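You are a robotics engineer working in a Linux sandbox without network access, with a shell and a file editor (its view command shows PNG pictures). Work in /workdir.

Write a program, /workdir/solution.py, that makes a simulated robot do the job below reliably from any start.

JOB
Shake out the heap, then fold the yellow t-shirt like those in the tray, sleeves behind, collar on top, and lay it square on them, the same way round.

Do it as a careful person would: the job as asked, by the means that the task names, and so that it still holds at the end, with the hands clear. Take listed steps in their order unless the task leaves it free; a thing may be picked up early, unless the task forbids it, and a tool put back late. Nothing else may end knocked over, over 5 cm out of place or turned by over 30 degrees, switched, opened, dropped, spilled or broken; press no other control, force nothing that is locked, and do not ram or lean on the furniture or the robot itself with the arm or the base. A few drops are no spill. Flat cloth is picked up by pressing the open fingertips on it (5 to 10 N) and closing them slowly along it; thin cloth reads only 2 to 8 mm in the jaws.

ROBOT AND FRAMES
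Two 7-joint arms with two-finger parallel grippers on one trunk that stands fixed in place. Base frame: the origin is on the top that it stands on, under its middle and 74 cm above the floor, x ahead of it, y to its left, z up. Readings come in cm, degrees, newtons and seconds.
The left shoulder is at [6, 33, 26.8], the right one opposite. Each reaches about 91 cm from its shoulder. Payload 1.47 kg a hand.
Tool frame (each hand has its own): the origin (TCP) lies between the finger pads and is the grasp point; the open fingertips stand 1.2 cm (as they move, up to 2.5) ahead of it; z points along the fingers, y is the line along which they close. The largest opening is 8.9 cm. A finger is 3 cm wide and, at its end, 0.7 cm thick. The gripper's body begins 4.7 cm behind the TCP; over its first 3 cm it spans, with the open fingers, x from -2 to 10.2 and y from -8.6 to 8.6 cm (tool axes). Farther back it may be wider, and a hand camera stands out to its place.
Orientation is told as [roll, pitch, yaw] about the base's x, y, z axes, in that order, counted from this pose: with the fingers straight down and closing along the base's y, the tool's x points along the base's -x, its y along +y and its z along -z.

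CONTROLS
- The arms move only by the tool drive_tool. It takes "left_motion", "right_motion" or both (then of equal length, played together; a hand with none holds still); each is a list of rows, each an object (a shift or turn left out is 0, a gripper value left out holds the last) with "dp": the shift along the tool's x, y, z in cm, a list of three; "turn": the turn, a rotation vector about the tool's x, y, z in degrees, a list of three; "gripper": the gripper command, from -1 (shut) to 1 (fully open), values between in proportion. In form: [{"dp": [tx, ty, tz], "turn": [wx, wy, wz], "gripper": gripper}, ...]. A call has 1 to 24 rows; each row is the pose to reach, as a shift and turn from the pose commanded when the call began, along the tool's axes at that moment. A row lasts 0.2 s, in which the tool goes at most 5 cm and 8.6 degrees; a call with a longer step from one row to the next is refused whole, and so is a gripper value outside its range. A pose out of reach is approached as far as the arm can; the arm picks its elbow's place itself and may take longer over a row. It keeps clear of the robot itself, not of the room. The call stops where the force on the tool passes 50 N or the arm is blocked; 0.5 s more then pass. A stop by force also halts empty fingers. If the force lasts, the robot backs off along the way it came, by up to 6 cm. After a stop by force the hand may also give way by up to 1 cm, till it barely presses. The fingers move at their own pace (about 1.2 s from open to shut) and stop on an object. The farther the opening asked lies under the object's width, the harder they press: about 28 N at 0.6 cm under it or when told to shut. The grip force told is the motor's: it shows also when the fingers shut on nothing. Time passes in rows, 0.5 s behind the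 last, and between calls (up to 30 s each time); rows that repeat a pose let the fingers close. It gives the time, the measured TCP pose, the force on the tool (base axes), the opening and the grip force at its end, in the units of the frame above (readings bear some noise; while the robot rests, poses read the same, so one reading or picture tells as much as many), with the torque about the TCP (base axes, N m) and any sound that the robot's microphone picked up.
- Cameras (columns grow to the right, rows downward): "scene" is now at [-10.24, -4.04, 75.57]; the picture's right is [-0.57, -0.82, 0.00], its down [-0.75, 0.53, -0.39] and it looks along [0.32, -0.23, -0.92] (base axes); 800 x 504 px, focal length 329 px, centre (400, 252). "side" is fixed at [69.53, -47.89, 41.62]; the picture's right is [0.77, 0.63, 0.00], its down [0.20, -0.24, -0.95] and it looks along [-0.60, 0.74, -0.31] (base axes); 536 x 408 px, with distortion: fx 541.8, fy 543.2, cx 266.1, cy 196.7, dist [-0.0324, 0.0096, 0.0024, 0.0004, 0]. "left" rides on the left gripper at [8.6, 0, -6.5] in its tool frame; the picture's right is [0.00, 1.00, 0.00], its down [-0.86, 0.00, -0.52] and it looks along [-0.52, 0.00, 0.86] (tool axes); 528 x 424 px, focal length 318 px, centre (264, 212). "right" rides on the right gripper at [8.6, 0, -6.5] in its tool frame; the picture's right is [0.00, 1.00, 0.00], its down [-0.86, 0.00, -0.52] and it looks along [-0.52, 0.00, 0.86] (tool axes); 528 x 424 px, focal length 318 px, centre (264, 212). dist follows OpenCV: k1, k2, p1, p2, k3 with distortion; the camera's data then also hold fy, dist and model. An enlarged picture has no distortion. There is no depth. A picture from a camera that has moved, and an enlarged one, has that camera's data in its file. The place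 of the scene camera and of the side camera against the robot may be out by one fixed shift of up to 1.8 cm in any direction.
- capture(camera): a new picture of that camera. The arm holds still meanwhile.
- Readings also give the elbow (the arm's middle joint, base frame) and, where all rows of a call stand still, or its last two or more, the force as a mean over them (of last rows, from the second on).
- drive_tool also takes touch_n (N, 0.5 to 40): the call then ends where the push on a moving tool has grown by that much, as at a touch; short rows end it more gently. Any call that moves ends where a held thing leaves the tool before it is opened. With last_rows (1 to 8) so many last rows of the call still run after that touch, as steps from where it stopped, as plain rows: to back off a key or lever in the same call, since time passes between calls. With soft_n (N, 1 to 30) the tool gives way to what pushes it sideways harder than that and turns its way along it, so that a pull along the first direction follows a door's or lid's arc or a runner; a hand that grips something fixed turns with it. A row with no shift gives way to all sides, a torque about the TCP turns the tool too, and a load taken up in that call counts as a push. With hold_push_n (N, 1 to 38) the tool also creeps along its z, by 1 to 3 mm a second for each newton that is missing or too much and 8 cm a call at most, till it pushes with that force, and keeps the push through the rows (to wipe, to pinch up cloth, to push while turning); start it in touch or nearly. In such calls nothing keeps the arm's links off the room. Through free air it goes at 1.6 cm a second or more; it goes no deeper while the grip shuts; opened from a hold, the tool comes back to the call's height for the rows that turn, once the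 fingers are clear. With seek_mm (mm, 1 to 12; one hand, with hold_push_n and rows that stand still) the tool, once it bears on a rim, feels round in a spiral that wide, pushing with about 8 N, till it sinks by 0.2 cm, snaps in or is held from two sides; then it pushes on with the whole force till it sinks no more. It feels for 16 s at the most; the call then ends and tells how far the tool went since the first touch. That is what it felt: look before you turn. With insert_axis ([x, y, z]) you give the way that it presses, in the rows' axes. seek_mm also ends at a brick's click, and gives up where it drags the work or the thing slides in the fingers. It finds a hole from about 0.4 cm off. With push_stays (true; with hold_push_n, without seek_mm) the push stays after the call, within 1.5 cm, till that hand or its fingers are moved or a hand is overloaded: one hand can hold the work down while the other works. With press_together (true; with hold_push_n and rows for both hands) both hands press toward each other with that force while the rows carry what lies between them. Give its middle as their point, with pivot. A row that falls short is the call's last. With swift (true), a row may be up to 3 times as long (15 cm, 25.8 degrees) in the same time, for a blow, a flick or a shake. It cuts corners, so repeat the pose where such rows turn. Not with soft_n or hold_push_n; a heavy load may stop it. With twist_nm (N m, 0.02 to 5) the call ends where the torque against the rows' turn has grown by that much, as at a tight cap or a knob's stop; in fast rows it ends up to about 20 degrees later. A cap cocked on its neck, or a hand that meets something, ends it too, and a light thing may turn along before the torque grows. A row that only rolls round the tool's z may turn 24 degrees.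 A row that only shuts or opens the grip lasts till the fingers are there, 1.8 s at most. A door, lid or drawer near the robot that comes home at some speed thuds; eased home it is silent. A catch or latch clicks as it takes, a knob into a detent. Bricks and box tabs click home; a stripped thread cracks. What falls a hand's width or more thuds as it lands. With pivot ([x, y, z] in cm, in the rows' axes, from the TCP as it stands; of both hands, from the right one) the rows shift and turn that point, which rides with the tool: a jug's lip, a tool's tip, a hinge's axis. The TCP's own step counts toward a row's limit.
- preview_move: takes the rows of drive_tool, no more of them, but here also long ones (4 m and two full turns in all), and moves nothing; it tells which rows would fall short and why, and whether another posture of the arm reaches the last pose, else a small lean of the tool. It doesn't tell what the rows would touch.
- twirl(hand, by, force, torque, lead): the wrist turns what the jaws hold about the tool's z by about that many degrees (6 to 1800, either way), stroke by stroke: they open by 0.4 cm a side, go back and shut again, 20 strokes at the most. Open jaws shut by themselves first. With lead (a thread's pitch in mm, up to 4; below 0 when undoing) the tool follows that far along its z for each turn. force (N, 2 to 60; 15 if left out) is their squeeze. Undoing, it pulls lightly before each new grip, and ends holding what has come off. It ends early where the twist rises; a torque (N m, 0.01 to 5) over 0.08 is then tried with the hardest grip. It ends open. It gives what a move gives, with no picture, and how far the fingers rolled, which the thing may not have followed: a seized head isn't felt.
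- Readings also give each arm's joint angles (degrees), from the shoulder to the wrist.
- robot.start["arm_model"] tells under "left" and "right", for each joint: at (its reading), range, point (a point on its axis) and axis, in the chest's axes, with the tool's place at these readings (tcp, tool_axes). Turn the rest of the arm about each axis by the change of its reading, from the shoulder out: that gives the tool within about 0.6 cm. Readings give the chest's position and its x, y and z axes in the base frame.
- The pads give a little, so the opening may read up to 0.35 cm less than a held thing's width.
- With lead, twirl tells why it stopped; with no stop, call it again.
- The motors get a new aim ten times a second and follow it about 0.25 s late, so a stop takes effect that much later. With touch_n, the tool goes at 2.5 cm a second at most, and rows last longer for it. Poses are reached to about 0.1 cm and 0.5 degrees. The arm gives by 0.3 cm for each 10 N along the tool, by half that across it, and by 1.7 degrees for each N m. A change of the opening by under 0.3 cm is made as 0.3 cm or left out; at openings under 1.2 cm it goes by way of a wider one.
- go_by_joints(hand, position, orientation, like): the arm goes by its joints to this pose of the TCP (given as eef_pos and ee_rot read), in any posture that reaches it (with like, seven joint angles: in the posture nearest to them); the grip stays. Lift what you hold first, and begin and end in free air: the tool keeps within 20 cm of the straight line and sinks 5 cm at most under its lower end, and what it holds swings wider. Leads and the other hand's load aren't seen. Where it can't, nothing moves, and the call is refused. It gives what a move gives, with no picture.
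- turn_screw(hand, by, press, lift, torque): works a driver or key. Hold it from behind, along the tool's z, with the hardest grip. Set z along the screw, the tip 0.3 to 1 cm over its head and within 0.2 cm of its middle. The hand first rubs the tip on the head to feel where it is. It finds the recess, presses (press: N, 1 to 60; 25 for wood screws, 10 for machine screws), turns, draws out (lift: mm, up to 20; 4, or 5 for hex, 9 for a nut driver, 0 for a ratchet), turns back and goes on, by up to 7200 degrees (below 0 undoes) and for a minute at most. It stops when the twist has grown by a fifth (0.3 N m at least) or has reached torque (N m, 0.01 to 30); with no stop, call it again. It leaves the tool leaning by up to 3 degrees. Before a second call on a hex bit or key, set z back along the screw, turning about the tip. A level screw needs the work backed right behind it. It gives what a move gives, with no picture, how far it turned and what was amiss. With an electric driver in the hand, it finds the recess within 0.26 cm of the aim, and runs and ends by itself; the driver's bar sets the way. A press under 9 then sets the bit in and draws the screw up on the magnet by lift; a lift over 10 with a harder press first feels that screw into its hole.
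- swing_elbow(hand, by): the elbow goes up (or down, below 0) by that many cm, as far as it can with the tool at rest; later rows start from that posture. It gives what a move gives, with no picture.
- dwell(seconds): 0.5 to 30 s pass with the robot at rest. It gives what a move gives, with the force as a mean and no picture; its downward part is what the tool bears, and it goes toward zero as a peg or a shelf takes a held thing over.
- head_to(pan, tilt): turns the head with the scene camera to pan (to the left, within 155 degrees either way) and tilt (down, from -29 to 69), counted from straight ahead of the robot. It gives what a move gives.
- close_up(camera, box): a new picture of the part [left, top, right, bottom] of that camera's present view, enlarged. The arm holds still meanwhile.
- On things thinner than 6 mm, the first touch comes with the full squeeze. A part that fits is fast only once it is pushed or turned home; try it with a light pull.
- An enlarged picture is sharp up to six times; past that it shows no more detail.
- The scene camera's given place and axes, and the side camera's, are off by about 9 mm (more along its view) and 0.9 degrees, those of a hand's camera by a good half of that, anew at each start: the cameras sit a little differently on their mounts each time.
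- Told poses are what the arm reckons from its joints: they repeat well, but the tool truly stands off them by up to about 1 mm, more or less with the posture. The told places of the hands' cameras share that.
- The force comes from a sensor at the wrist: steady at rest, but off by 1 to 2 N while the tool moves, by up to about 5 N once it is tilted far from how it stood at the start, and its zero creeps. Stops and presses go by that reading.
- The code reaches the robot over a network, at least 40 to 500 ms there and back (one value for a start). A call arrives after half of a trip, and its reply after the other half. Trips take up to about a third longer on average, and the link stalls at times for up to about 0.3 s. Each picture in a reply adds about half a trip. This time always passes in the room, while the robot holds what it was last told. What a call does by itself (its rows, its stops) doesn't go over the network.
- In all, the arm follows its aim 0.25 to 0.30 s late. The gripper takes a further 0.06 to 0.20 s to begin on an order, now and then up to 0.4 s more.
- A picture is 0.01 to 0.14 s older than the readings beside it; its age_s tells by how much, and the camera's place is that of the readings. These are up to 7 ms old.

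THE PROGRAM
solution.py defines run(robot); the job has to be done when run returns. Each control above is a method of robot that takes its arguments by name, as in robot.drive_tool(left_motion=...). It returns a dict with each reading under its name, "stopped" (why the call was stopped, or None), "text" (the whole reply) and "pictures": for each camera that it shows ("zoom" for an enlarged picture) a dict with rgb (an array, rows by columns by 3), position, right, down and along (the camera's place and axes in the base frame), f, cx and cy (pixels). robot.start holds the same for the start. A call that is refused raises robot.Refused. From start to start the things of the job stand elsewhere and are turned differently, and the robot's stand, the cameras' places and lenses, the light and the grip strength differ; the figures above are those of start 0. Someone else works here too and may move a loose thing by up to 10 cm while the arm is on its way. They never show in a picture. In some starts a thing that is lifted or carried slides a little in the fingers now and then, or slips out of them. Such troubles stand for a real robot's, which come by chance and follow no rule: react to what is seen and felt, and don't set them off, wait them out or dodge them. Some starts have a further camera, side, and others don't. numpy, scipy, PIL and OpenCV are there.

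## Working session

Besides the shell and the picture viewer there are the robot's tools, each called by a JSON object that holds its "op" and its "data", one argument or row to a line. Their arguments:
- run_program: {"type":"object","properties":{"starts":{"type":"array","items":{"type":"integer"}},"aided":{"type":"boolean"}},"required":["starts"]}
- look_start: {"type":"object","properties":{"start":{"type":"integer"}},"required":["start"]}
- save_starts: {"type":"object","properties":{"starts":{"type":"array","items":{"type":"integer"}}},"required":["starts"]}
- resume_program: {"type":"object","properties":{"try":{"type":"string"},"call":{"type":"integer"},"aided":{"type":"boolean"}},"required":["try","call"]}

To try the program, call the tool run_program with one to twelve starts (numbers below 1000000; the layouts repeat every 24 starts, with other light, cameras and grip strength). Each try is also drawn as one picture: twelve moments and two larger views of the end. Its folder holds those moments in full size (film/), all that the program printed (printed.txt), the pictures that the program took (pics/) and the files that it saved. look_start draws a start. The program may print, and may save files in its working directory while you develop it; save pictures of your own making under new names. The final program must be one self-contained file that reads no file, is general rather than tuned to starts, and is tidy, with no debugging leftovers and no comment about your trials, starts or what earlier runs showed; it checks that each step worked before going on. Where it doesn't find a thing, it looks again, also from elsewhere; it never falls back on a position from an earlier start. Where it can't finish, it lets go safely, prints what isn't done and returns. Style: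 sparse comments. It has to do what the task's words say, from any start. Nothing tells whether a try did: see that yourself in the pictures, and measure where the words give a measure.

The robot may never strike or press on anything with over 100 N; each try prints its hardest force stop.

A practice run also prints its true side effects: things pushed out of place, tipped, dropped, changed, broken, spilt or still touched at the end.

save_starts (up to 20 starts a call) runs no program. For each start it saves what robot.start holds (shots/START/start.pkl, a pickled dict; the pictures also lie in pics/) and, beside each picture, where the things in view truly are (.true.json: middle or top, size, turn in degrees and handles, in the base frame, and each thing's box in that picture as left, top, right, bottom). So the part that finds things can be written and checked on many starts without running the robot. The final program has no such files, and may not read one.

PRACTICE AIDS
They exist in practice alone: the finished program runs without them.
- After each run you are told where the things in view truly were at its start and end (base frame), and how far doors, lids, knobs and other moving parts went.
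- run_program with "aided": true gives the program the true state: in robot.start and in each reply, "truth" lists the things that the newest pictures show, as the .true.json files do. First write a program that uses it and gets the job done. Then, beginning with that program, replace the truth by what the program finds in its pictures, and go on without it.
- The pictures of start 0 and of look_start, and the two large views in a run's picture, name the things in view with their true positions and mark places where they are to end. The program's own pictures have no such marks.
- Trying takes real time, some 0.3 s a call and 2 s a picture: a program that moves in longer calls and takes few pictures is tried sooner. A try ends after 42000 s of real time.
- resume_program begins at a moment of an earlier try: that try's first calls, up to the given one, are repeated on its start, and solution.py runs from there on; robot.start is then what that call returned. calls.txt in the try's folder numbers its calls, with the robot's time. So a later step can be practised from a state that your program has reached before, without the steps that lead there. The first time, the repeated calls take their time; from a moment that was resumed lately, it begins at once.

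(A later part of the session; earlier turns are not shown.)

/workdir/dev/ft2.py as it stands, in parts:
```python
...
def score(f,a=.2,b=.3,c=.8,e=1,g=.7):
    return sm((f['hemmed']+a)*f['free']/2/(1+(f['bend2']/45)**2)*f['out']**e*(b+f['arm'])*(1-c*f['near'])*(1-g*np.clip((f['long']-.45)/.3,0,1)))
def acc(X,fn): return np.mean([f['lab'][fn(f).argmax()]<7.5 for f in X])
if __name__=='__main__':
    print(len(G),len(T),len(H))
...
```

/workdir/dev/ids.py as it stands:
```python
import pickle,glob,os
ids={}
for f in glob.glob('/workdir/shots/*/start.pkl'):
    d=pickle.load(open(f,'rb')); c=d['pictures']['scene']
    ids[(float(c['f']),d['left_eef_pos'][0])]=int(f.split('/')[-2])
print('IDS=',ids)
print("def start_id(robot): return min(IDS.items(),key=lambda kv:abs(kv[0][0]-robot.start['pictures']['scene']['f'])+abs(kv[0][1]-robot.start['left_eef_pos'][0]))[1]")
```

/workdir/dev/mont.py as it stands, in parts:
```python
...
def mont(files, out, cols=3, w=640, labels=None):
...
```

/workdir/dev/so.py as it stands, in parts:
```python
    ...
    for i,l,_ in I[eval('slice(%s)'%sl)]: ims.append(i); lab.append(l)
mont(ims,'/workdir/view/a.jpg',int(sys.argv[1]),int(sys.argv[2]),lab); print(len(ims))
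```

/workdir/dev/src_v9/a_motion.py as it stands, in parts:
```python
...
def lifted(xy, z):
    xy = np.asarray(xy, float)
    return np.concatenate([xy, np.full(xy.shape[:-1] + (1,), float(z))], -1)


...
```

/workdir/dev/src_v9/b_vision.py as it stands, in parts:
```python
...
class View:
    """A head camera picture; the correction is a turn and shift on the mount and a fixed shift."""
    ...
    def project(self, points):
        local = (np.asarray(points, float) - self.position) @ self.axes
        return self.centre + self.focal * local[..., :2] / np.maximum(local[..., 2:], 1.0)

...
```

```bash
cd /workdir; cat > /tmp/w.py <<'E'
exec(open('/workdir/dev/ft2.py').read().replace("__name__=='__main__'","0"))
X=[f for f in F if f['r'][:3]=='051' and f['again'] and f['hem'] and not f['cuff']]; ims=[];lab=[]; last=None; Y=[]
for f in X:
    key=(f['r'],bool(f['flat'])); k=0 if key!=last else k+1; last=key
    if k in(0,4): Y.append(f)
for f in Y[:49]:
    p=P(f['r'],f['n']); v=View(p,*p['fix']); im=bgr(p['rgb']); sc=score(f,a=.1,b=.15,e=.4); px=lambda q:tuple(int(x) for x in v.project(lifted(q,.6)))
    for q,n,k in zip(f['pts'],f['n1'],sc): cv2.circle(im,px(q+n*(.3+4*k/sc.max())),2,(0,0,255),-1)
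    cv2.circle(im,px(f['pts'][sc.argmax()]),14,(0,255,0) if f['lab'][sc.argmax()]<7.5 else (0,0,255),4)
    for c in f['corners'][2:]: cv2.circle(im,px(c[:2]),7,(255,0,0),-1)
    ims.append(im); lab.append('%s %d %.2f'%(f['r'][9:],f['n'],sc.max()))
mont(ims,'/workdir/view/a.jpg',6,325,lab)
E
python3 /tmp/w.py
```

```text
(no output)
```

View /workdir/view/a.jpg

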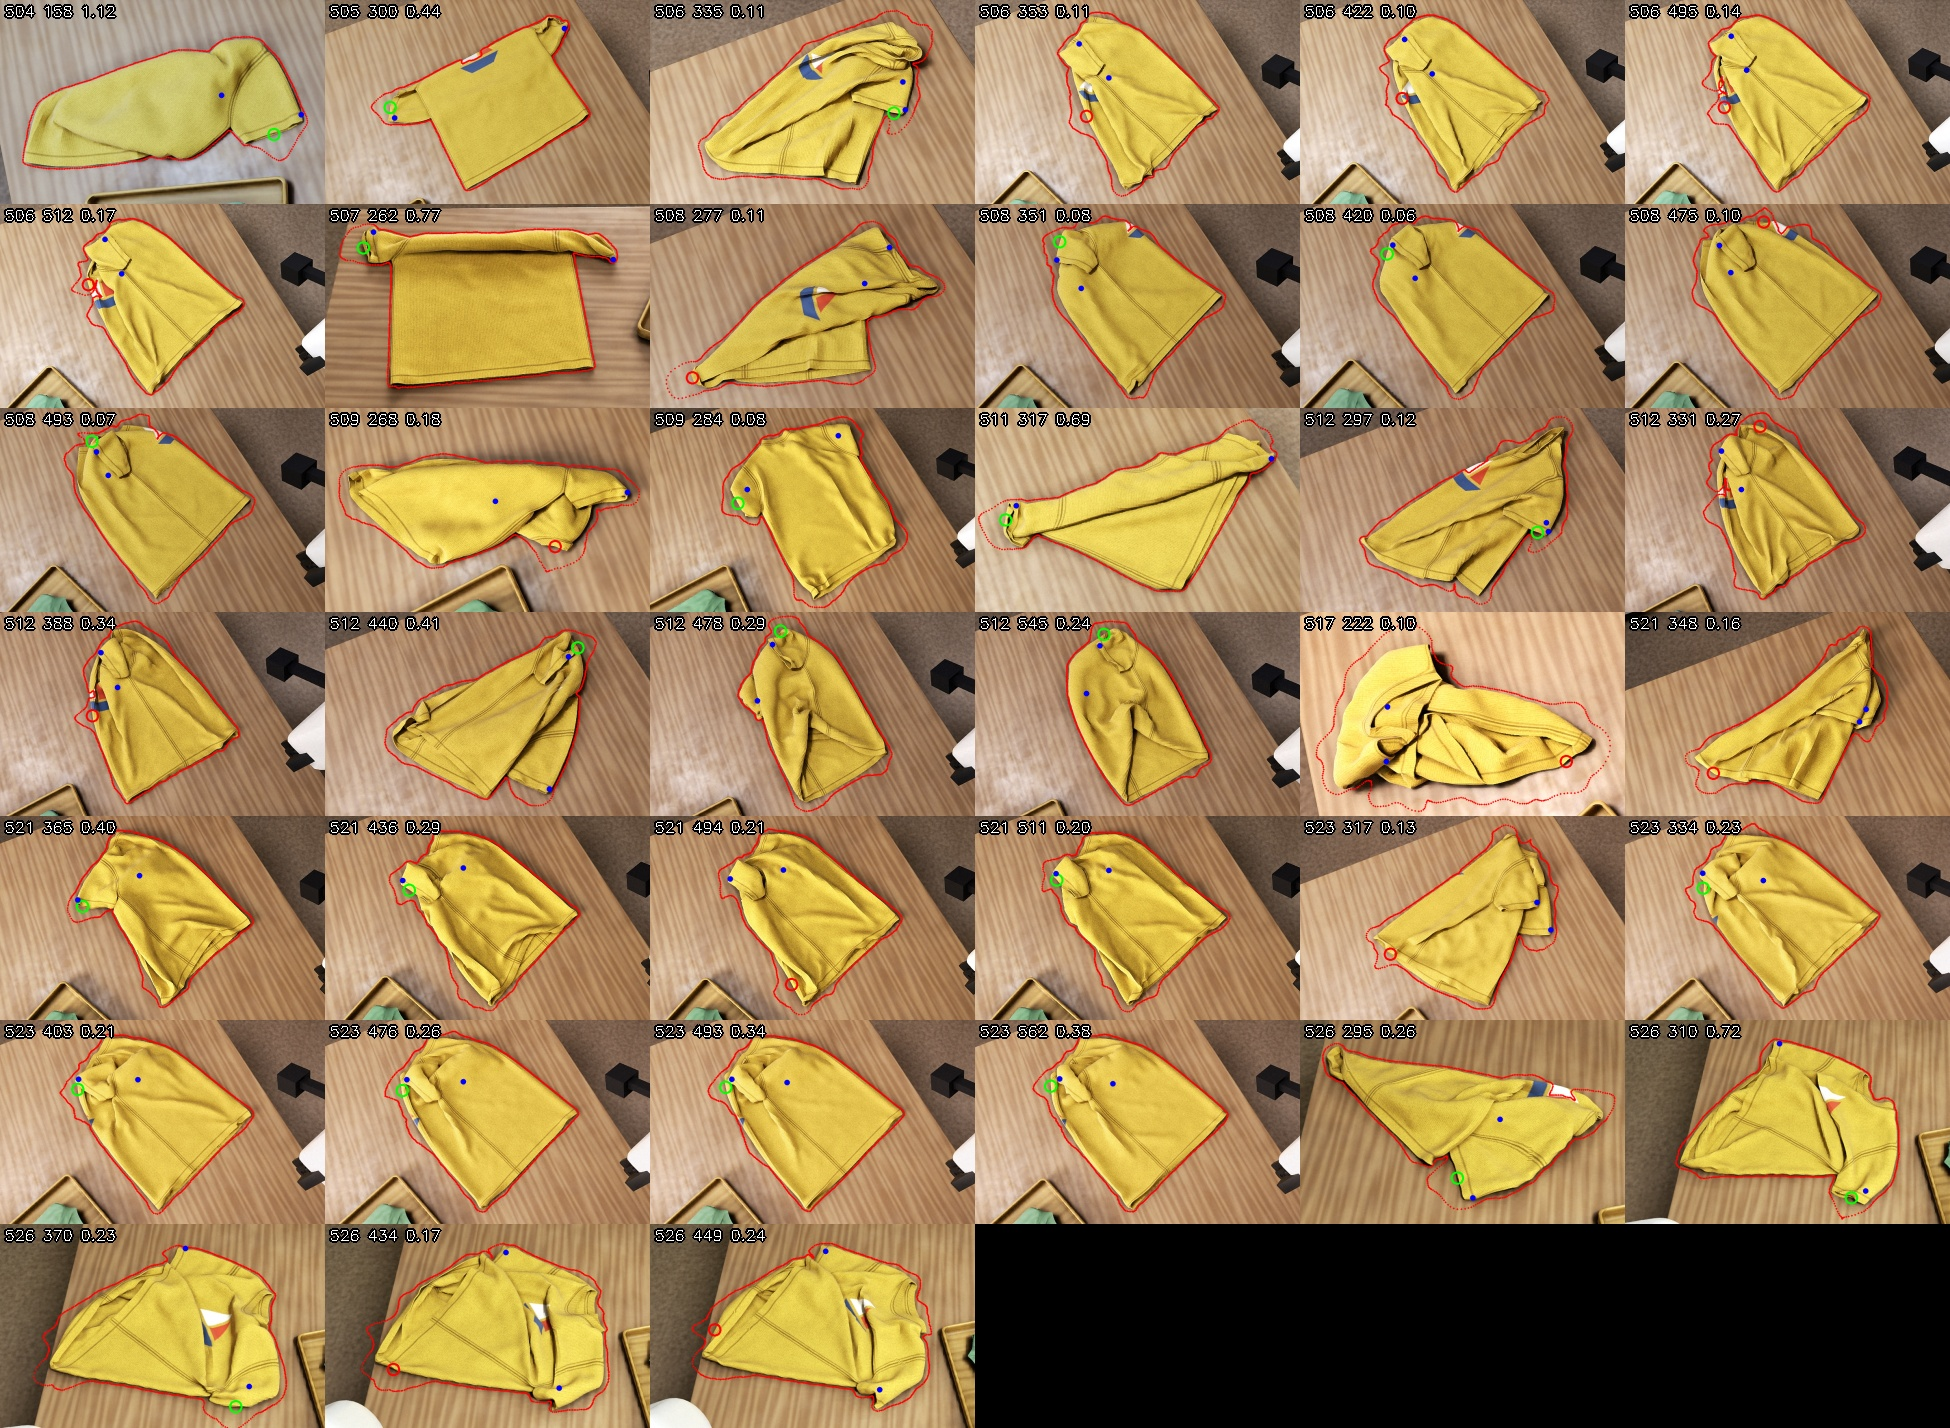

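```bash
cd /workdir; n=$(grep -n "62 N" runs/051_start504/log.txt | head -1 | cut -d: -f1); sed -n "$((n-42)),$((n+32))p" runs/051_start504/log.txt | cut -c1-230; grep -E "^(table|pile)" runs/051_start504/log.txt | head -4; for d in runs/0{39,40,43,45,50,51}*; do awk '/^span/{printf "%.0f ",$2} /^flat/{exit} END{printf "| "}' $d/log.txt; done
```

```text
#104 capture [] {'camera': 'scene'} T1716 t None  
#105 close_up [] {'camera': 'scene', 'box': [266, 174, 603, 386]} T1717 t None  
SEE
flat [-20.1  18.1] 174.15918443879428 0.25542384086754494 0.7722160348737191 [18.647219537603284, 19.62868533594297] False
STAGE fold_sides
#106 capture [] {'camera': 'scene'} T1718 t None  
#107 close_up [] {'camera': 'scene', 'box': [266, 174, 603, 386]} T1719 t None  
SEE
fit [-20.2  18.1] 174.00968761206545 0.27697829238316096 0.5728400568528063 [[16.1, 16.1, 17.9, 18.7], [16.0, 16.3, 19.3, 19.6]]
#108 preview_move [20] {} T1721 t None  every row is in reach
take margin 2.21108154880838 {'l': array([ -55.1,    3. ,    3.1, -176.8,    9.2,   -3.5,    3.8]), 'r': array([-25.4,   2.2,   3.1, 174. ,  -0.4,  -4. ,   4.1])}
#109 drive_tool [7] {'swift': True} T1724 t 198.2  
     l [-55.29, 3.23, 14.23] [4.5, 9.1, 2.8] [0.0, -0.1, -0.9] 3.67 0.0 [145  42  10  73   1  59 -26]
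     r [-25.4, 2.21, 14.12] [3.9, 0.1, -6.0] [0.0, 0.0, 0.0] 4.03 0.1 [134   5  -2 127  -4  46 -38]
#110 go_by_joints [] {'hand': 'left'} T1725 t 199.4  
     l [-55.33, 3.22, 14.25] [4.6, 9.1, 2.8] [0.1, -0.2, -0.9] 3.67 0.0 [149  42   4  73   7  59 -29]
#111 go_by_joints [] {'hand': 'right'} T1726 t 200.6  
     r [-25.4, 2.21, 14.12] [3.9, 0.1, -6.0] [-0.1, 0.0, 0.0] 4.03 0.1 [134   5  -2 127  -4  46 -38]
#112 capture [] {'camera': 'scene'} T1727 t None  
#113 drive_tool [1] {'swift': True} T1729 t 202.6  
     l [-54.99, 3.19, 6.38] [4.5, 8.8, 3.3] [0.3, 0.2, -2.4] 3.67 0.1 [149  47   4  77   7  50 -29]
     r [-25.4, 2.23, 6.61] [3.9, 0.0, -6.1] [-0.1, 0.2, 0.2] 4.03 0.0 [140  14  -7 130  -2  34 -39]
#114 capture [] {'camera': 'scene'} T1730 t None  
#115 drive_tool [2] {'touch_n': 12} T1748 t 205.7  
     l [-55.12, 2.87, 3.25] [3.9, 9.1, 3.2] [0.2, -0.1, -0.3] 3.67 0.3 [149  50   4  77   6  46 -30]
     r [-25.39, 2.13, 3.05] [3.9, 0.0, -6.0] [0.0, 0.1, 0.2] 4.03 0.1 [139  19  -6 131  -2  28 -39]
     T [[[-18.8, 33.9, 0.2], [-22.1, 2.4, 1.1], [-54.5, 7.2, 0.1], [-52.3, 36.7, 0.1]], [-62.1, 22.0, 0.3], 0.92, 2.3]
#116 drive_tool [8] {'hold_push_n': 6} T1807 t 208.4  
     l [-55.43, 4.79, 3.11] [3.6, 9.7, 3.1] [0.0, -1.6, 5.0] 0.29 8.6 [150  49   4  81   6  43 -28]
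     r [-25.15, 4.32, 2.71] [4.2, 0.3, -5.9] [-0.2, -1.3, 4.3] 0.32 5.2 [136  21  -6 128  -2  28 -42]
     T [[[-18.7, 33.9, 0.2], [-22.8, 3.4, 1.3], [-54.5, 7.4, 0.1], [-52.3, 36.7, 0.1]], [-62.1, 22.0, 0.3], 0.91, 2.3]
widths [0.29, 0.32]
side -1 ['left', 'right'] 9.161891023159447 [-16.8  34.1] [-11.7  35.2]
#117 drive_tool [5] {} T1856 t 210.7  
     l [-57.55, -3.43, 6.91] [-5.7, 6.2, 3.3] [0.3, -0.1, -0.9] 0.23 7.6 [151  59  -1  55  -2  58 -25]
     r [-27.38, -4.59, 7.25] [-0.3, -0.4, -5.9] [-0.3, 0.0, 0.0] 0.29 4.6 [139   9   1 134   0  37 -34]
     T [[[-19.6, 24.1, 0.9], [-25.0, -5.7, 5.8], [-56.3, -2.8, 0.7], [-52.5, 29.2, 0.1]], [-63.3, 13.9, 0.3], 0.9, 5.9]
#118 capture [] {'camera': 'scene'} T1865 t None  
#119 close_up [] {'camera': 'scene', 'box': [267, 256, 488, 395]} T1879 t None  
SEE
drawn [-23.9   0.1] -0.046929152846246325
#120 preview_move [8] {} T1893 t None  every row is in reach
#121 drive_tool [9] {} T1964 t 215.6 stopped in row 9 (right hand): the force on the tool passed its limit at 62 N (the readings are from after the stop); the commanded pose is now the measured one 
     l [-59.02, -7.86, 4.99] [-8.0, 16.2, 2.9] [0.9, -0.5, -0.9] 0.23 7.4 [147  62   2  58  -1  43 -28]
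     r [-30.2, -20.45, 7.46] [2.1, 1.7, -6.7] [-0.8, 0.4, 1.6] 0.23 20.5 [146  -2  16 148  -3  31 -10]
     ! stops so far: 1, the hardest at 62 N
     ! stopped in row 9 (right hand): the force on the tool passed its limit at 62 N (the readings are from after the stop); the commanded pose is now the measured one
     T [[[-14.6, 4.1, 1.1], [-27.9, -21.5, 6.0], [-57.5, -8.1, 0.1], [-44.3, 19.8, 0.1]], [-59.2, 8.9, 0.4], 0.89, 6.1]
Trying again: stopped in row 9 (right hand): the force on the tool passed its limit at 62 N (the readings are from after the stop); the commanded pose is now the measured one.
#122 preview_move [5] {} T1977 t None  every row is in reach
#123 drive_tool [6] {} T2031 t 218.5  
     l [-58.6, -7.62, 15.88] [-12.4, 25.2, 2.8] [-0.1, -0.4, -0.7] 2.16 0.2 [146  45   3  74  -2  33 -26]
     ! stops so far: 1, the hardest at 62 N
     T [[[-14.6, 4.1, 1.0], [-27.9, -21.5, 5.9], [-56.9, -8.5, 0.1], [-44.3, 19.8, 0.1]], [-59.2, 8.7, 0.3], 0.9, 6.1]
#124 preview_move [5] {} T2039 t None  every row is in reach
#125 drive_tool [6] {} T2064 t 221.2  
     r [-30.19, -20.24, 18.41] [0.0, 0.1, -6.7] [-0.1, -0.1, -0.2] 2.12 0.1 [144 -14  16 139   5  55 -16]
     ! stops so far: 1, the hardest at 62 N
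     T [[[-14.6, 4.1, 1.1], [-28.0, -22.4, 5.0], [-56.9, -8.5, 0.1], [-44.3, 19.8, 0.1]], [-59.2, 8.7, 0.3], 0.9, 5.7]
#126 drive_tool [11] {'swift': True} T2067 t 225.0  
     l [-19.98, 27.03, 33.77] [0.1, 0.5, 13.0] [0.2, -0.1, -0.9] 3.04 0.1 [153 -43   9 134   6  88  -8]
     r [-20.02, -26.97, 34.03] [0.0, -0.4, -13.3] [-0.1, 0.1, 0.1] 3.04 0.1 [148 -42  12 133   8  89 -10]
     ! stops so far: 1, the hardest at 62 N
STAGE fold_sides
#127 capture [] {'camera': 'scene'} T2069 t None  
#128 close_up [] {'camera': 'scene', 'box': [188, 204, 529, 419]} T2070 t None  
SEE
fit [-21.2 -10.1] 152.6766915033689 0.19239958819901556 0.6178581778056754 [[16.3, 17.2, 17.6, 19.2], [15.9, 16.2, 19.1, 19.8]]
Trying again: the cloth is out of reach.
STAGE fold_sides
#129 capture [] {'camera': 'scene'} T2071 t None  
#130 close_up [] {'camera': 'scene', 'box': [188, 204, 529, 419]} T2072 t None  
SEE
fit [-21.2 -10.1] 152.66325454696153 0.19531017050129 0.6243170159592832 [[16.3, 17.0, 17.7, 19.2], [15.9, 16.2, 19.1, 19.7]]
Trying again: the cloth is out of reach.
pile [-31.3 -20.1] 72.02591268191253 [19.1 23. ]
pile [-30.7 -21.1] 72.4787624999302 [19.  22.9]
table 42.0 89.0 44.5 41.5 place [-21.   9.] 174.0
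pile [-31.  -20.7] 72.46056350048157 [19.  22.9]
48 | 48 | 49 | 48 | 50 | 50 | 50 | 50 | 49 | 50 | 48 | 49 | 52 | 48 | 50 | 51 | 48 | 50 | 50 | 49 | 51 | 51 | 48 | 47 | 49 | 49 | 48 | 50 | 50 | 50 | 49 | 48 | 50 | 50 | 50 | 49 | 51 | 48 | 49 | 50 | 50 | 51 | 48 | 50 | 52 47 | 50 | 49 | 51 | 50 | 50 | 50 | 49 52 47 | 50 | 48 | 51 46 | 49 | 50 | 50 | 48 | 49 | 49 | 51 | 51 46 | 49 | 46 | 51 | 50 | 51 | 50 | 50 | 49 | 48 48 | 
```

```bash
cd /workdir; ls; ls dev | head -80; wc -l src/*.py; cat dev/build.sh; cat dev/_v.py
```

```text
dev
pics
runs
shots
solution.py
src
start0
view
_rs.py
_v.py
base0.py
blk.py
build.sh
cal.py
cl.py
ds.pkl
ds.py
e1.py
e10.py
e11.py
e12.py
e2.py
e3.py
e4.py
e5.py
e6.py
e7.py
e8.py
e9.py
ed.py
end.py
ev.sh
f1.py
f2.py
f3.py
fc.py
feat.py
fitmast.py
fk.py
fl.py
ft.py
ft2.py
gm.py
hc.py
hf.py
hook.py
ids.py
jut.py
lay.py
log.sh
mock.py
mont.py
off.py
pk.py
plan.py
plan2.py
plan3.py
plan4.py
plan5.py
prim.py
rs.py
rv.py
s3.py
s4.py
s5.py
se.py
sh.py
show.py
sl.py
sl2.py
so.py
src_v0
src_v1
src_v2
src_v3
src_v4
src_v5
src_v6
src_v7
src_v8
src_v9
src_x45
st.py
t1.py
tr.py
x1.py
x2.py
x3.py
  416 src/a_motion.py
  435 src/b_vision.py
  285 src/c_moves.py
  462 src/d_job.py
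 1598 total
#!/bin/bash
# build.sh [experiment file]; without one, builds the clean program
cd /workdir
if [ -z "$1" ]; then cat src/*.py | grep -v "# DEV" > solution.py; else
(cat src/*.py dev/hook.py; python3 dev/ids.py; cat "$@"; cat <<'X'

def run(robot):
    out=sys.stdout; sys.stdout=open('log.txt','w',buffering=1)
    try: experiment(Logged(robot))
    except Exception:
        import traceback; traceback.print_exc(file=sys.stdout)
    sys.stdout.close(); sys.stdout=out
X
) > solution.py; fi
python3 -c "import ast;ast.parse(open('solution.py').read())"
VAR.update(limit=13000)
_ex=experiment; _inspect=Job.inspect; COUNT=[0]
def _forced(J):
    global RISE,EASE
    COUNT[0]+=1
    try: _inspect(J)
    except Spoilt as e: print('REJECTED',e)
    finish(J.arms.robot)
    if COUNT[0]==1:
        RISE,EASE=1.5-RISE,3.2-EASE; print('VARIANT',RISE,EASE); raise Spoilt('forced')
    return True
_forced.__name__='inspect'; Job.inspect=_forced
def experiment(robot):
    global RISE,EASE
    i=int(abs(robot.start['left_eef_pos'][0])*100+.5); RISE=(0,1.5)[i%2]; EASE=(1.2,2.0)[i//2%2]; print('VARIANT',RISE,EASE); _ex(robot)
```

```bash
cd /workdir; cat src/a_motion.py
```

```text
"""Shake out a heaped t-shirt, fold it and stack it on the pile in the tray.

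Units are cm, degrees and newtons, in the robot's base frame.
"""
import contextlib
import itertools
import re

import cv2
import numpy as np
from scipy import ndimage
from scipy.optimize import least_squares
from scipy.spatial import cKDTree
from scipy.spatial.transform import Rotation

HANDS = ("left", "right")
OTHER = {"left": "right", "right": "left"}
SIDE = {"left": 1, "right": -1}
SHOULDER = {hand: np.array([6.0, 33.0 * SIDE[hand], 26.8]) for hand in HANDS}
UPPER_ARM, FOREARM, WRIST_OFFSET, HAND_LENGTH = 29.8, 35.1, 7.6, 24.7
FULL_OPENING = 8.9
TOOL_DOWN = np.diag([-1.0, 1.0, -1.0])

# A pose is [x, y, z, heading of the tool's x, lean of the wrist to x and to y, opening].
XY, Z, HEADING, LEAN, OPENING = slice(0, 2), 2, 3, slice(4, 6), 6


class Setback(Exception):
    """A step did not work; the job can go on from a fresh look."""


class OutOfReach(Setback):
    """The arms cannot do a move; nothing has been moved."""


class TrayMoved(Setback):
    """The pile's colour shows beside its known place."""


class Spoilt(Exception):
    """The shirt has to be shaken out again."""


class GiveUp(Exception):
    """The job cannot be finished."""


def unit(vector):
    vector = np.asarray(vector, float)
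    return vector / np.maximum(np.linalg.norm(vector, axis=-1, keepdims=True), 1e-9)


def length(vector):
    return np.linalg.norm(vector, axis=-1)


def direction(angle):
    return np.stack([np.cos(np.radians(angle)), np.sin(np.radians(angle))], -1)


def bearing(vector):
    vector = np.asarray(vector, float)
    return np.degrees(np.arctan2(vector[..., 1], vector[..., 0]))


def wrap(angle):
    return (angle + 180) % 360 - 180


def lifted(xy, z):
    xy = np.asarray(xy, float)
    return np.concatenate([xy, np.full(xy.shape[:-1] + (1,), float(z))], -1)


def pose(xy, z, heading, lean=(0, 0), opening=0.0):
    return np.array([xy[0], xy[1], z, heading, lean[0], lean[1], opening], float)


def altered(base, xy=None, z=None, heading=None, lean=None, opening=None):
    result = base.copy()
    for index, value in ((XY, xy), (Z, z), (HEADING, heading), (LEAN, lean), (OPENING, opening)):
        if value is not None:
            result[index] = value
    return result


def tool_axes(poses):
    lean = np.radians(length(poses[..., LEAN]))[..., None]
    tool_z = -np.concatenate([np.sin(lean) * unit(poses[..., LEAN]), np.cos(lean)], -1)
    tool_x = unit(np.cross(tool_z, lifted(direction(poses[..., HEADING] + 90), 0)))
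    return np.stack([tool_x, np.cross(tool_z, tool_x), tool_z], -1)


def tip_reach(opening):
    """How far the fingertips stand ahead of the TCP."""
    return 5.5 * np.sqrt(1 - (opening / 11 - 0.164) ** 2) - 3.0


def at_tips(poses, sign=1):
    """Poses of the TCP as poses of the point between the fingertips, or back with sign -1."""
    result = np.array(poses, float)
    result[..., :3] += sign * tip_reach(result[..., OPENING:]) * tool_axes(result)[..., 2]
    return result


def azimuth(hand, xy):
    """Bearing from the shoulder, continuous on the way through the robot's middle."""
    inward = -70 * SIDE[hand]
    return wrap(bearing(np.asarray(xy)[..., :2] - SHOULDER[hand][:2]) - inward) + inward


def rest_pose(hand, behind=False):
    x, y, z = (-20, 27, 34) if behind else (30, 50, 24)
    return pose((x, y * SIDE[hand]), z, azimuth(hand, (x, y * SIDE[hand])), opening=3.0)


def swing(hand, start, goal, count=6):
    """Way points from start to goal round the arm's own column, tucked in where they pass the mast."""
    def polar(at):
        return np.r_[azimuth(hand, at), length(at[XY] - SHOULDER[hand][:2]), at[2:]]

    knots, marks = [polar(start), polar(goal)], [0, 1]
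    behind = [abs(knot[0]) > 105 for knot in knots]
    if behind[0] != behind[1]:
        turns = [knot[HEADING] - knot[0] for knot in knots]
        for share, angle in zip((1 / 3, 2 / 3), (135, 75) if behind[0] else (75, 135)):
            angle *= -SIDE[hand]
            knots.insert(-1, pose((angle, 19.5), max(start[Z], goal[Z]), angle + np.interp(share, (0, 1), turns),
                                  opening=goal[OPENING]))
        marks = np.linspace(0, 1, 4)
    way = np.stack([np.interp(np.linspace(0, 1, count + 1)[1:], marks, column) for column in np.transpose(knots)], -1)
    way[:, XY] = SHOULDER[hand][:2] + way[:, 1:2] * direction(way[:, 0])
    return list(way)


def subdivide(ways, step, turn):
    """Cuts the hands' ways (start included) into common rows."""
    ways = {hand: np.array(way) for hand, way in ways.items()}
    need = 1e-3
    for way in ways.values():
        change = np.diff(way, axis=0)
        axes = tool_axes(way[:-1] + np.multiply.outer(np.linspace(0, 1, 13), change))
        cosines = (np.sum(axes[1:] * axes[:-1], axis=(-1, -2)) - 1) / 2
        angle = 12 * np.degrees(np.arccos(np.clip(cosines, -1, 1))).max(0)
        need = np.maximum(need, np.maximum(length(change[:, :3]) / step, angle / turn))
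    marks = np.concatenate([i + np.arange(1, n + 1) / n for i, n in enumerate(np.ceil(need))])
    return {hand: np.stack([np.interp(marks, np.arange(len(way)), column) for column in way.T], -1)
            for hand, way in ways.items()}


def arm_spheres(hand, poses):
    """A rough sphere model of the arm with its elbow up, and its margin to the joint limits."""
    axes = tool_axes(poses)
    tool_x, tool_y, tool_z = axes[..., 0], axes[..., 1], axes[..., 2]
    tcp, shoulder = poses[:, :3], SHOULDER[hand]
    top = tcp - HAND_LENGTH * tool_z
    outward = unit((top - shoulder) * (1, 1, 0))
    across = np.cross((0, 0, 1), outward)
    offset = unit(np.cross(across, tool_z))
    for _ in range(2):
        wrist = top + WRIST_OFFSET * offset
        span = length(wrist - shoulder)[:, None]
        line = unit(wrist - shoulder)
        foot = np.clip((span ** 2 + UPPER_ARM ** 2 - FOREARM ** 2) / (2 * span), -29, 29)
        up = unit(np.cross(line, across))
        elbow = shoulder + foot * line + np.sqrt(UPPER_ARM ** 2 - foot ** 2) * up
        forearm = unit(elbow - wrist)
        forearm = unit(forearm + 0.23 * np.cross(across, forearm))
        offset = unit(forearm - tool_z * np.sum(forearm * tool_z, -1, keepdims=True) + 0.1 * offset)
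    roll = np.degrees(np.arccos(np.clip(-np.sum(offset * tool_x, -1), -1, 1)))
    roll = np.maximum(roll, np.abs(poses[:, HEADING] - azimuth(hand, top)) - 30)
    bend = np.degrees(np.arccos(np.clip(-np.sum(forearm * tool_z, -1), -1, 1)))
    downward = np.degrees(np.arcsin(np.clip(np.sum(np.cross(forearm, across) * tool_z, -1), -1, 1)))
    limits = np.min([span[:, 0] - 12.5, 64.5 - span[:, 0], (172 - roll) / 6, (bend - 10) / 3,
                     downward / 3 + 1, (200 - np.abs(azimuth(hand, top))) / 3], axis=0)
    body = tcp - 8 * tool_z
    spheres = [(tcp, 2.5), (body + 4 * tool_y, 3.5), (body - 4 * tool_y, 3.5),
               (body + 10 * tool_x, 2.8), (tcp - 16 * tool_z, 4.5), (top, 5), (wrist, 5.5)]
    spheres += [(wrist + share * (elbow - wrist), 5.5) for share in (0.25, 0.5, 0.75, 1)]
    spheres += [((elbow + shoulder) / 2, 7)]
    return np.stack([np.c_[centre, np.full(len(poses), radius)] for centre, radius in spheres], 1), limits


MAST = np.array([(0, 0, 2, 4.8), (3, 0, 8, 3), (-7, 0, 6, 4), (-12.2, 0, 76.5, 6)]
                + [(np.interp(z, (12, 28, 42, 56, 70), (-0.4, -5, -7.3, -6.9, -13.4)), 0, z,
                    np.interp(z, (12, 28, 42, 56, 70), (1.4, 2.3, 0.1, 6.2, 3.1))) for z in range(12, 70, 5)])
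MAST_BERTH = np.outer((0, 0, 0, 0, 0, -0.9, 2.2, 2, -0.7, -1, 5.5, 0), (0, 0, 0, 1))
COLUMNS = {hand: np.array([(*SHOULDER[hand][:2], z, r) for z, r in ((2, 6.5), (10, 6), (18, 6), (27, 9))])
           for hand in HANDS}
LEANS = np.vstack([(0, 0)] + [size * direction(np.arange(count) * 360 / count)
                              for size, count in ((9, 8), (18, 12), (28, 12), (42, 12), (60, 12))])


def gap(spheres, others):
    spheres, others = spheres[..., :, None, :].astype(np.float32), others[..., None, :, :].astype(np.float32)
    apart = np.sqrt(sum((spheres[..., axis] - others[..., axis]) ** 2 for axis in range(3)))
    return (apart - spheres[..., 3] - others[..., 3]).min(axis=(-1, -2))


def arm_room(hand, poses):
    """The arm's spheres, and its least room in cm to the trunk, the table and the joint limits."""
    spheres, limits = arm_spheres(hand, poses.reshape(-1, 7))
    height = (spheres[:, 1:, 2] - spheres[:, 1:, 3]).min(1)
    room = np.min([limits, 2 * height - 3, gap(spheres + MAST_BERTH, MAST), gap(spheres, COLUMNS[OTHER[hand]]),
                   gap(spheres[:, :6], COLUMNS[hand])], axis=0)
    return spheres.reshape(poses.shape[:-1] + (-1, 4)), room.reshape(poses.shape[:-1])


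def cheapest_chain(costs, changes):
    total, trail = costs[0], []
    for cost in costs[1:]:
        trail.append((total + changes).argmin(1))
        total = (total + changes).min(1) + cost
    chain = [total.argmin()]
    for before in trail[::-1]:
        chain.append(before[chain[-1]])
    return chain[::-1]


class Posture:
    """The leans open to one hand along a way of its fingertips; the first pose is kept as it is."""

    def __init__(self, hand, tips):
        options = np.repeat(np.array(tips)[:, None], len(LEANS), 1)
        pinching = (options[..., Z] < 4) & (options[..., OPENING] > 3.5)
        closing = direction(options[..., HEADING] + 90)
        rocking = np.sum(closing * LEANS, -1)
        options[..., LEAN] += LEANS - (pinching * np.clip(rocking, -7, 7))[..., None] * closing
        self.options = at_tips(options.reshape(-1, 7), -1).reshape(options.shape)
        self.spheres, self.room = arm_room(hand, self.options)
        askew = pinching * ((rocking / 13) ** 4 + (length(LEANS) / 30) ** 4)
        self.unfit = askew > 3.5
        self.effort = length(LEANS) / 60 + (length(LEANS) / 60) ** 2 + askew + 12 * self.unfit
        self.effort[0, 1:] = 1e6
        self.doubt = 1.5 * pinching[:, :1]

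    def choose(self, other=None):
        room = self.room if other is None else np.minimum(self.room, gap(self.spheres, other[:, None]))
        costs = self.effort + np.maximum(3 + self.doubt - room, 0) ** 2 / 2
        self.chain = np.arange(len(costs)), cheapest_chain(costs, (length(LEANS - LEANS[:, None]) / 25) ** 2)
        self.way, self.margins, self.cost = self.options[self.chain], room[self.chain], costs[self.chain][1:].sum()
        return self.spheres[self.chain]

    def distrust(self, index):
        """Asks for more room round a pose that the arm turned out not to reach."""
        self.doubt[max(index - 1, 1):index + 2] += 2
        self.effort[index, self.chain[1][index]] += 10


class Route:
    """Ways for the hands' postures, cut into stages, with the tools leant so that the arms keep clear."""

    def __init__(self, starts, postures, counts):
        self.starts, self.postures, self.counts = starts, postures, counts
        spheres = {hand: postures[hand].choose() if hand in postures else arm_room(hand, starts[hand][None])[0]
                   for hand in HANDS}
        for hand in [*postures, *postures][:2 * len(postures) - 1]:
            spheres[hand] = postures[hand].choose(spheres[OTHER[hand]])
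        cuts = np.cumsum([1, *counts])
        self.ways = {hand: posture.way for hand, posture in postures.items()}
        self.stages = [{hand: list(way[start:end]) for hand, way in self.ways.items()}
                       for start, end in zip(cuts, cuts[1:])]
        self.margin = min(posture.margins[1:].min() for posture in postures.values())
        self.cost = sum(posture.cost for posture in postures.values())

    def resembles(self, other):
        return self.ways.keys() == other.ways.keys() and self.counts == other.counts and all(
            np.median(length(way[:, :4] - other.ways[hand][:, :4])) < 10 for hand, way in self.ways.items())

    def replanned(self):
        return Route(self.starts, self.postures, self.counts)

    def landmarks(self, count):
        """The indices of the poses that best describe the route."""
        points = np.hstack([way[:, :6] * (1, 1, 1, 0.15, 0.4, 0.4) for way in self.ways.values()])
        kept = list(range(len(points)))
        while len(kept) > count + 1:
            before, at, after = points[kept[:-2]], points[kept[1:-1]], points[kept[2:]]
            del kept[1 + np.argmin(length(at - before) + length(after - at) - 0.9 * length(after - before))]
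        return kept[1:]


class Arms:
    """Moves the hands along ways, which are lists of poses, one list a hand."""

    def __init__(self, robot):
        self.robot = robot
        self.state = robot.start
        self.opening = {hand: self.width(hand) for hand in HANDS}

    def call(self, name, **arguments):
        reply = getattr(self.robot, name)(**arguments)
        if "left_eef_pos" in reply:
            self.state = reply
        return reply

    def width(self, hand):
        return self.state[hand + "_width"]

    def force(self, hand):
        return np.array(self.state[hand + "_ft_force"], float)

    def at(self, hand):
        """The commanded pose: the measured one less what the arm gives under its load."""
        turn = Rotation.from_euler("xyz", self.state[hand + "_ee_rot"], degrees=True)
        axes = turn.as_matrix() @ TOOL_DOWN
        position = np.array(self.state[hand + "_eef_pos"]) - 0.025 * self.force(hand)
        lean = unit(-axes[:2, 2]) * np.degrees(np.arccos(np.clip(-axes[2, 2], -1, 1)))
        near = azimuth(hand, position) + SIDE[hand] * self.state[hand + "_joint angles"][6]
        return pose(position, position[2], near + wrap(bearing(axes[:, 0]) - near), lean, self.opening[hand])

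    def motions(self, rows):
        result = {}
        for hand, poses in rows.items():
            start = self.at(hand)
            frame = tool_axes(start)
            shifts = (poses[:, :3] - start[:3]) @ frame
            turns = Rotation.from_matrix(frame.T @ tool_axes(poses)).as_rotvec(degrees=True)
            grips = np.clip(2 * poses[:, OPENING] / FULL_OPENING - 1, -1, 1)
            result[hand + "_motion"] = [{"dp": dp.tolist(), "turn": turn.tolist(), "gripper": float(grip)}
                                        for dp, turn, grip in zip(shifts, turns, grips)]
        return result

    def follow(self, ways, step=4.0, **options):
        """Step is the travel a row; longer ones are run swiftly. A row that falls short is skipped."""
        if step > 4.2:
            options["swift"] = True
        skips = 0
        while any(len(way) for way in ways.values()):
            rows = subdivide({hand: [self.at(hand), *way] for hand, way in ways.items()},
                             step, min(2.2 * step, 22) if step > 4.2 else 7.0)
            total = len(next(iter(rows.values())))
            count = -(-total // -(-total // 24))
            try:
                reply = self.call("drive_tool", **self.motions({hand: rows[hand][:count] for hand in rows}), **options)
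            except self.robot.Refused as refusal:
                raise Setback(f"a move was refused: {refusal}")
            stopped = reply["stopped"]
            blocked = re.search(r"row (\d+) \((\w+) hand\).*robot's body", stopped or "")
            if blocked and self.spare_mast(blocked[2], 12):
                count, skips, stopped = int(blocked[1]) - 1, skips + 3, None
            short = re.search(r"out of reach[^:]*: row (\d+)", reply["text"])
            if short and int(short[1]) < count:
                count, skips = int(short[1]), skips + 1
            self.opening.update({hand: poses[max(count - 1, 0), OPENING] for hand, poses in rows.items()})
            if stopped and "touch_n" in options:
                return
            if stopped or skips > 6:
                raise Setback(stopped or "the way is out of reach")
            ways = {hand: poses[count:] for hand, poses in rows.items()}
        if any(length(self.at(hand)[XY] - poses[-1, XY]) > 2 for hand, poses in rows.items()):
            raise Setback("a hand did not arrive")

    def vetted(self, route, tries=6):
        """The route, replanned till the robot's own preview finds it in reach, or None."""
        for _ in range(tries):
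            route = route.replanned()
            marks = route.landmarks(24)
            rows = {hand: way[marks] for hand, way in route.ways.items()}
            try:
                reply = self.call("preview_move", **self.motions(rows))
            except self.robot.Refused:
                return route if route.margin > 0 else None
            short = re.findall(r"(left|right) hand would fall short: row (\d+)", reply["text"])
            if not short:
                return route
            for hand, row in short:
                print("short", hand, marks[int(row) - 1], route.ways[hand][marks[int(row) - 1]], route.postures[hand].margins[marks[int(row) - 1]])  # DEV
                route.postures[hand].distrust(marks[int(row) - 1])
        return None

    def poses(self):
        return {hand: self.at(hand) for hand in HANDS}

    def tip(self, hand):
        return at_tips(self.at(hand))

    def route(self, tips):
        postures = {hand: Posture(hand, [self.tip(hand), *way]) for hand, way in tips.items()}
        return Route(self.poses(), postures, [len(next(iter(tips.values())))])

    def park(self, behind, hands=HANDS):
        """Takes the hands out of the camera's way, elbows up and wrists unwound."""
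        goals = {hand: rest_pose(hand, behind) for hand in hands}
        far = [hand for hand in hands if length(self.at(hand)[:4] - goals[hand][:4]) > 3]
        while far:
            ways = {hand: swing(hand, self.tip(hand), at_tips(goals[hand])) for hand in far}
            route = self.route(ways)
            if route.margin < 2:
                route = max([route] + [self.route({hand: ways[hand]}) for hand in far], key=lambda r: r.margin)
            try:
                self.follow(route.stages[0], 9.0)
            except Setback:
                pass
            far = [hand for hand in far if hand not in route.stages[0]]
        for hand, goal in goals.items():
            angles = self.state[hand + "_joint angles"]
            if max(abs(angles[2]), abs(angles[4])) > 25 or length(self.at(hand)[:4] - goal[:4]) > 10:
                self.go_by_joints(hand, goal, (-SIDE[hand] * goal[HEADING], -35, 0, 140, 0, 75, 0))

    def spare_mast(self, hand, least=0):
        """Swings the elbow of an arm that reaches past the mast away from it; tells whether there was need."""
        angles = np.array(self.state[hand + "_joint angles"])
        turn = min(max(angles[2] + 12, least), 158 - angles[0])
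        near = angles[0] > 90 and abs(self.state[hand + "_elbow"][1]) < 27.5 and turn > 8
        if near:
            self.go_by_joints(hand, self.at(hand), angles + turn * np.array([1, 0, -1, 0, 0, 0, 0]))
        return near

    def go_by_joints(self, hand, goal, like):
        orientation = Rotation.from_matrix(tool_axes(goal) @ TOOL_DOWN).as_euler("xyz", degrees=True)
        with contextlib.suppress(self.robot.Refused):
            self.call("go_by_joints", hand=hand, position=goal[:3].tolist(), orientation=orientation.tolist(),
                      like=[float(angle) for angle in like])
```

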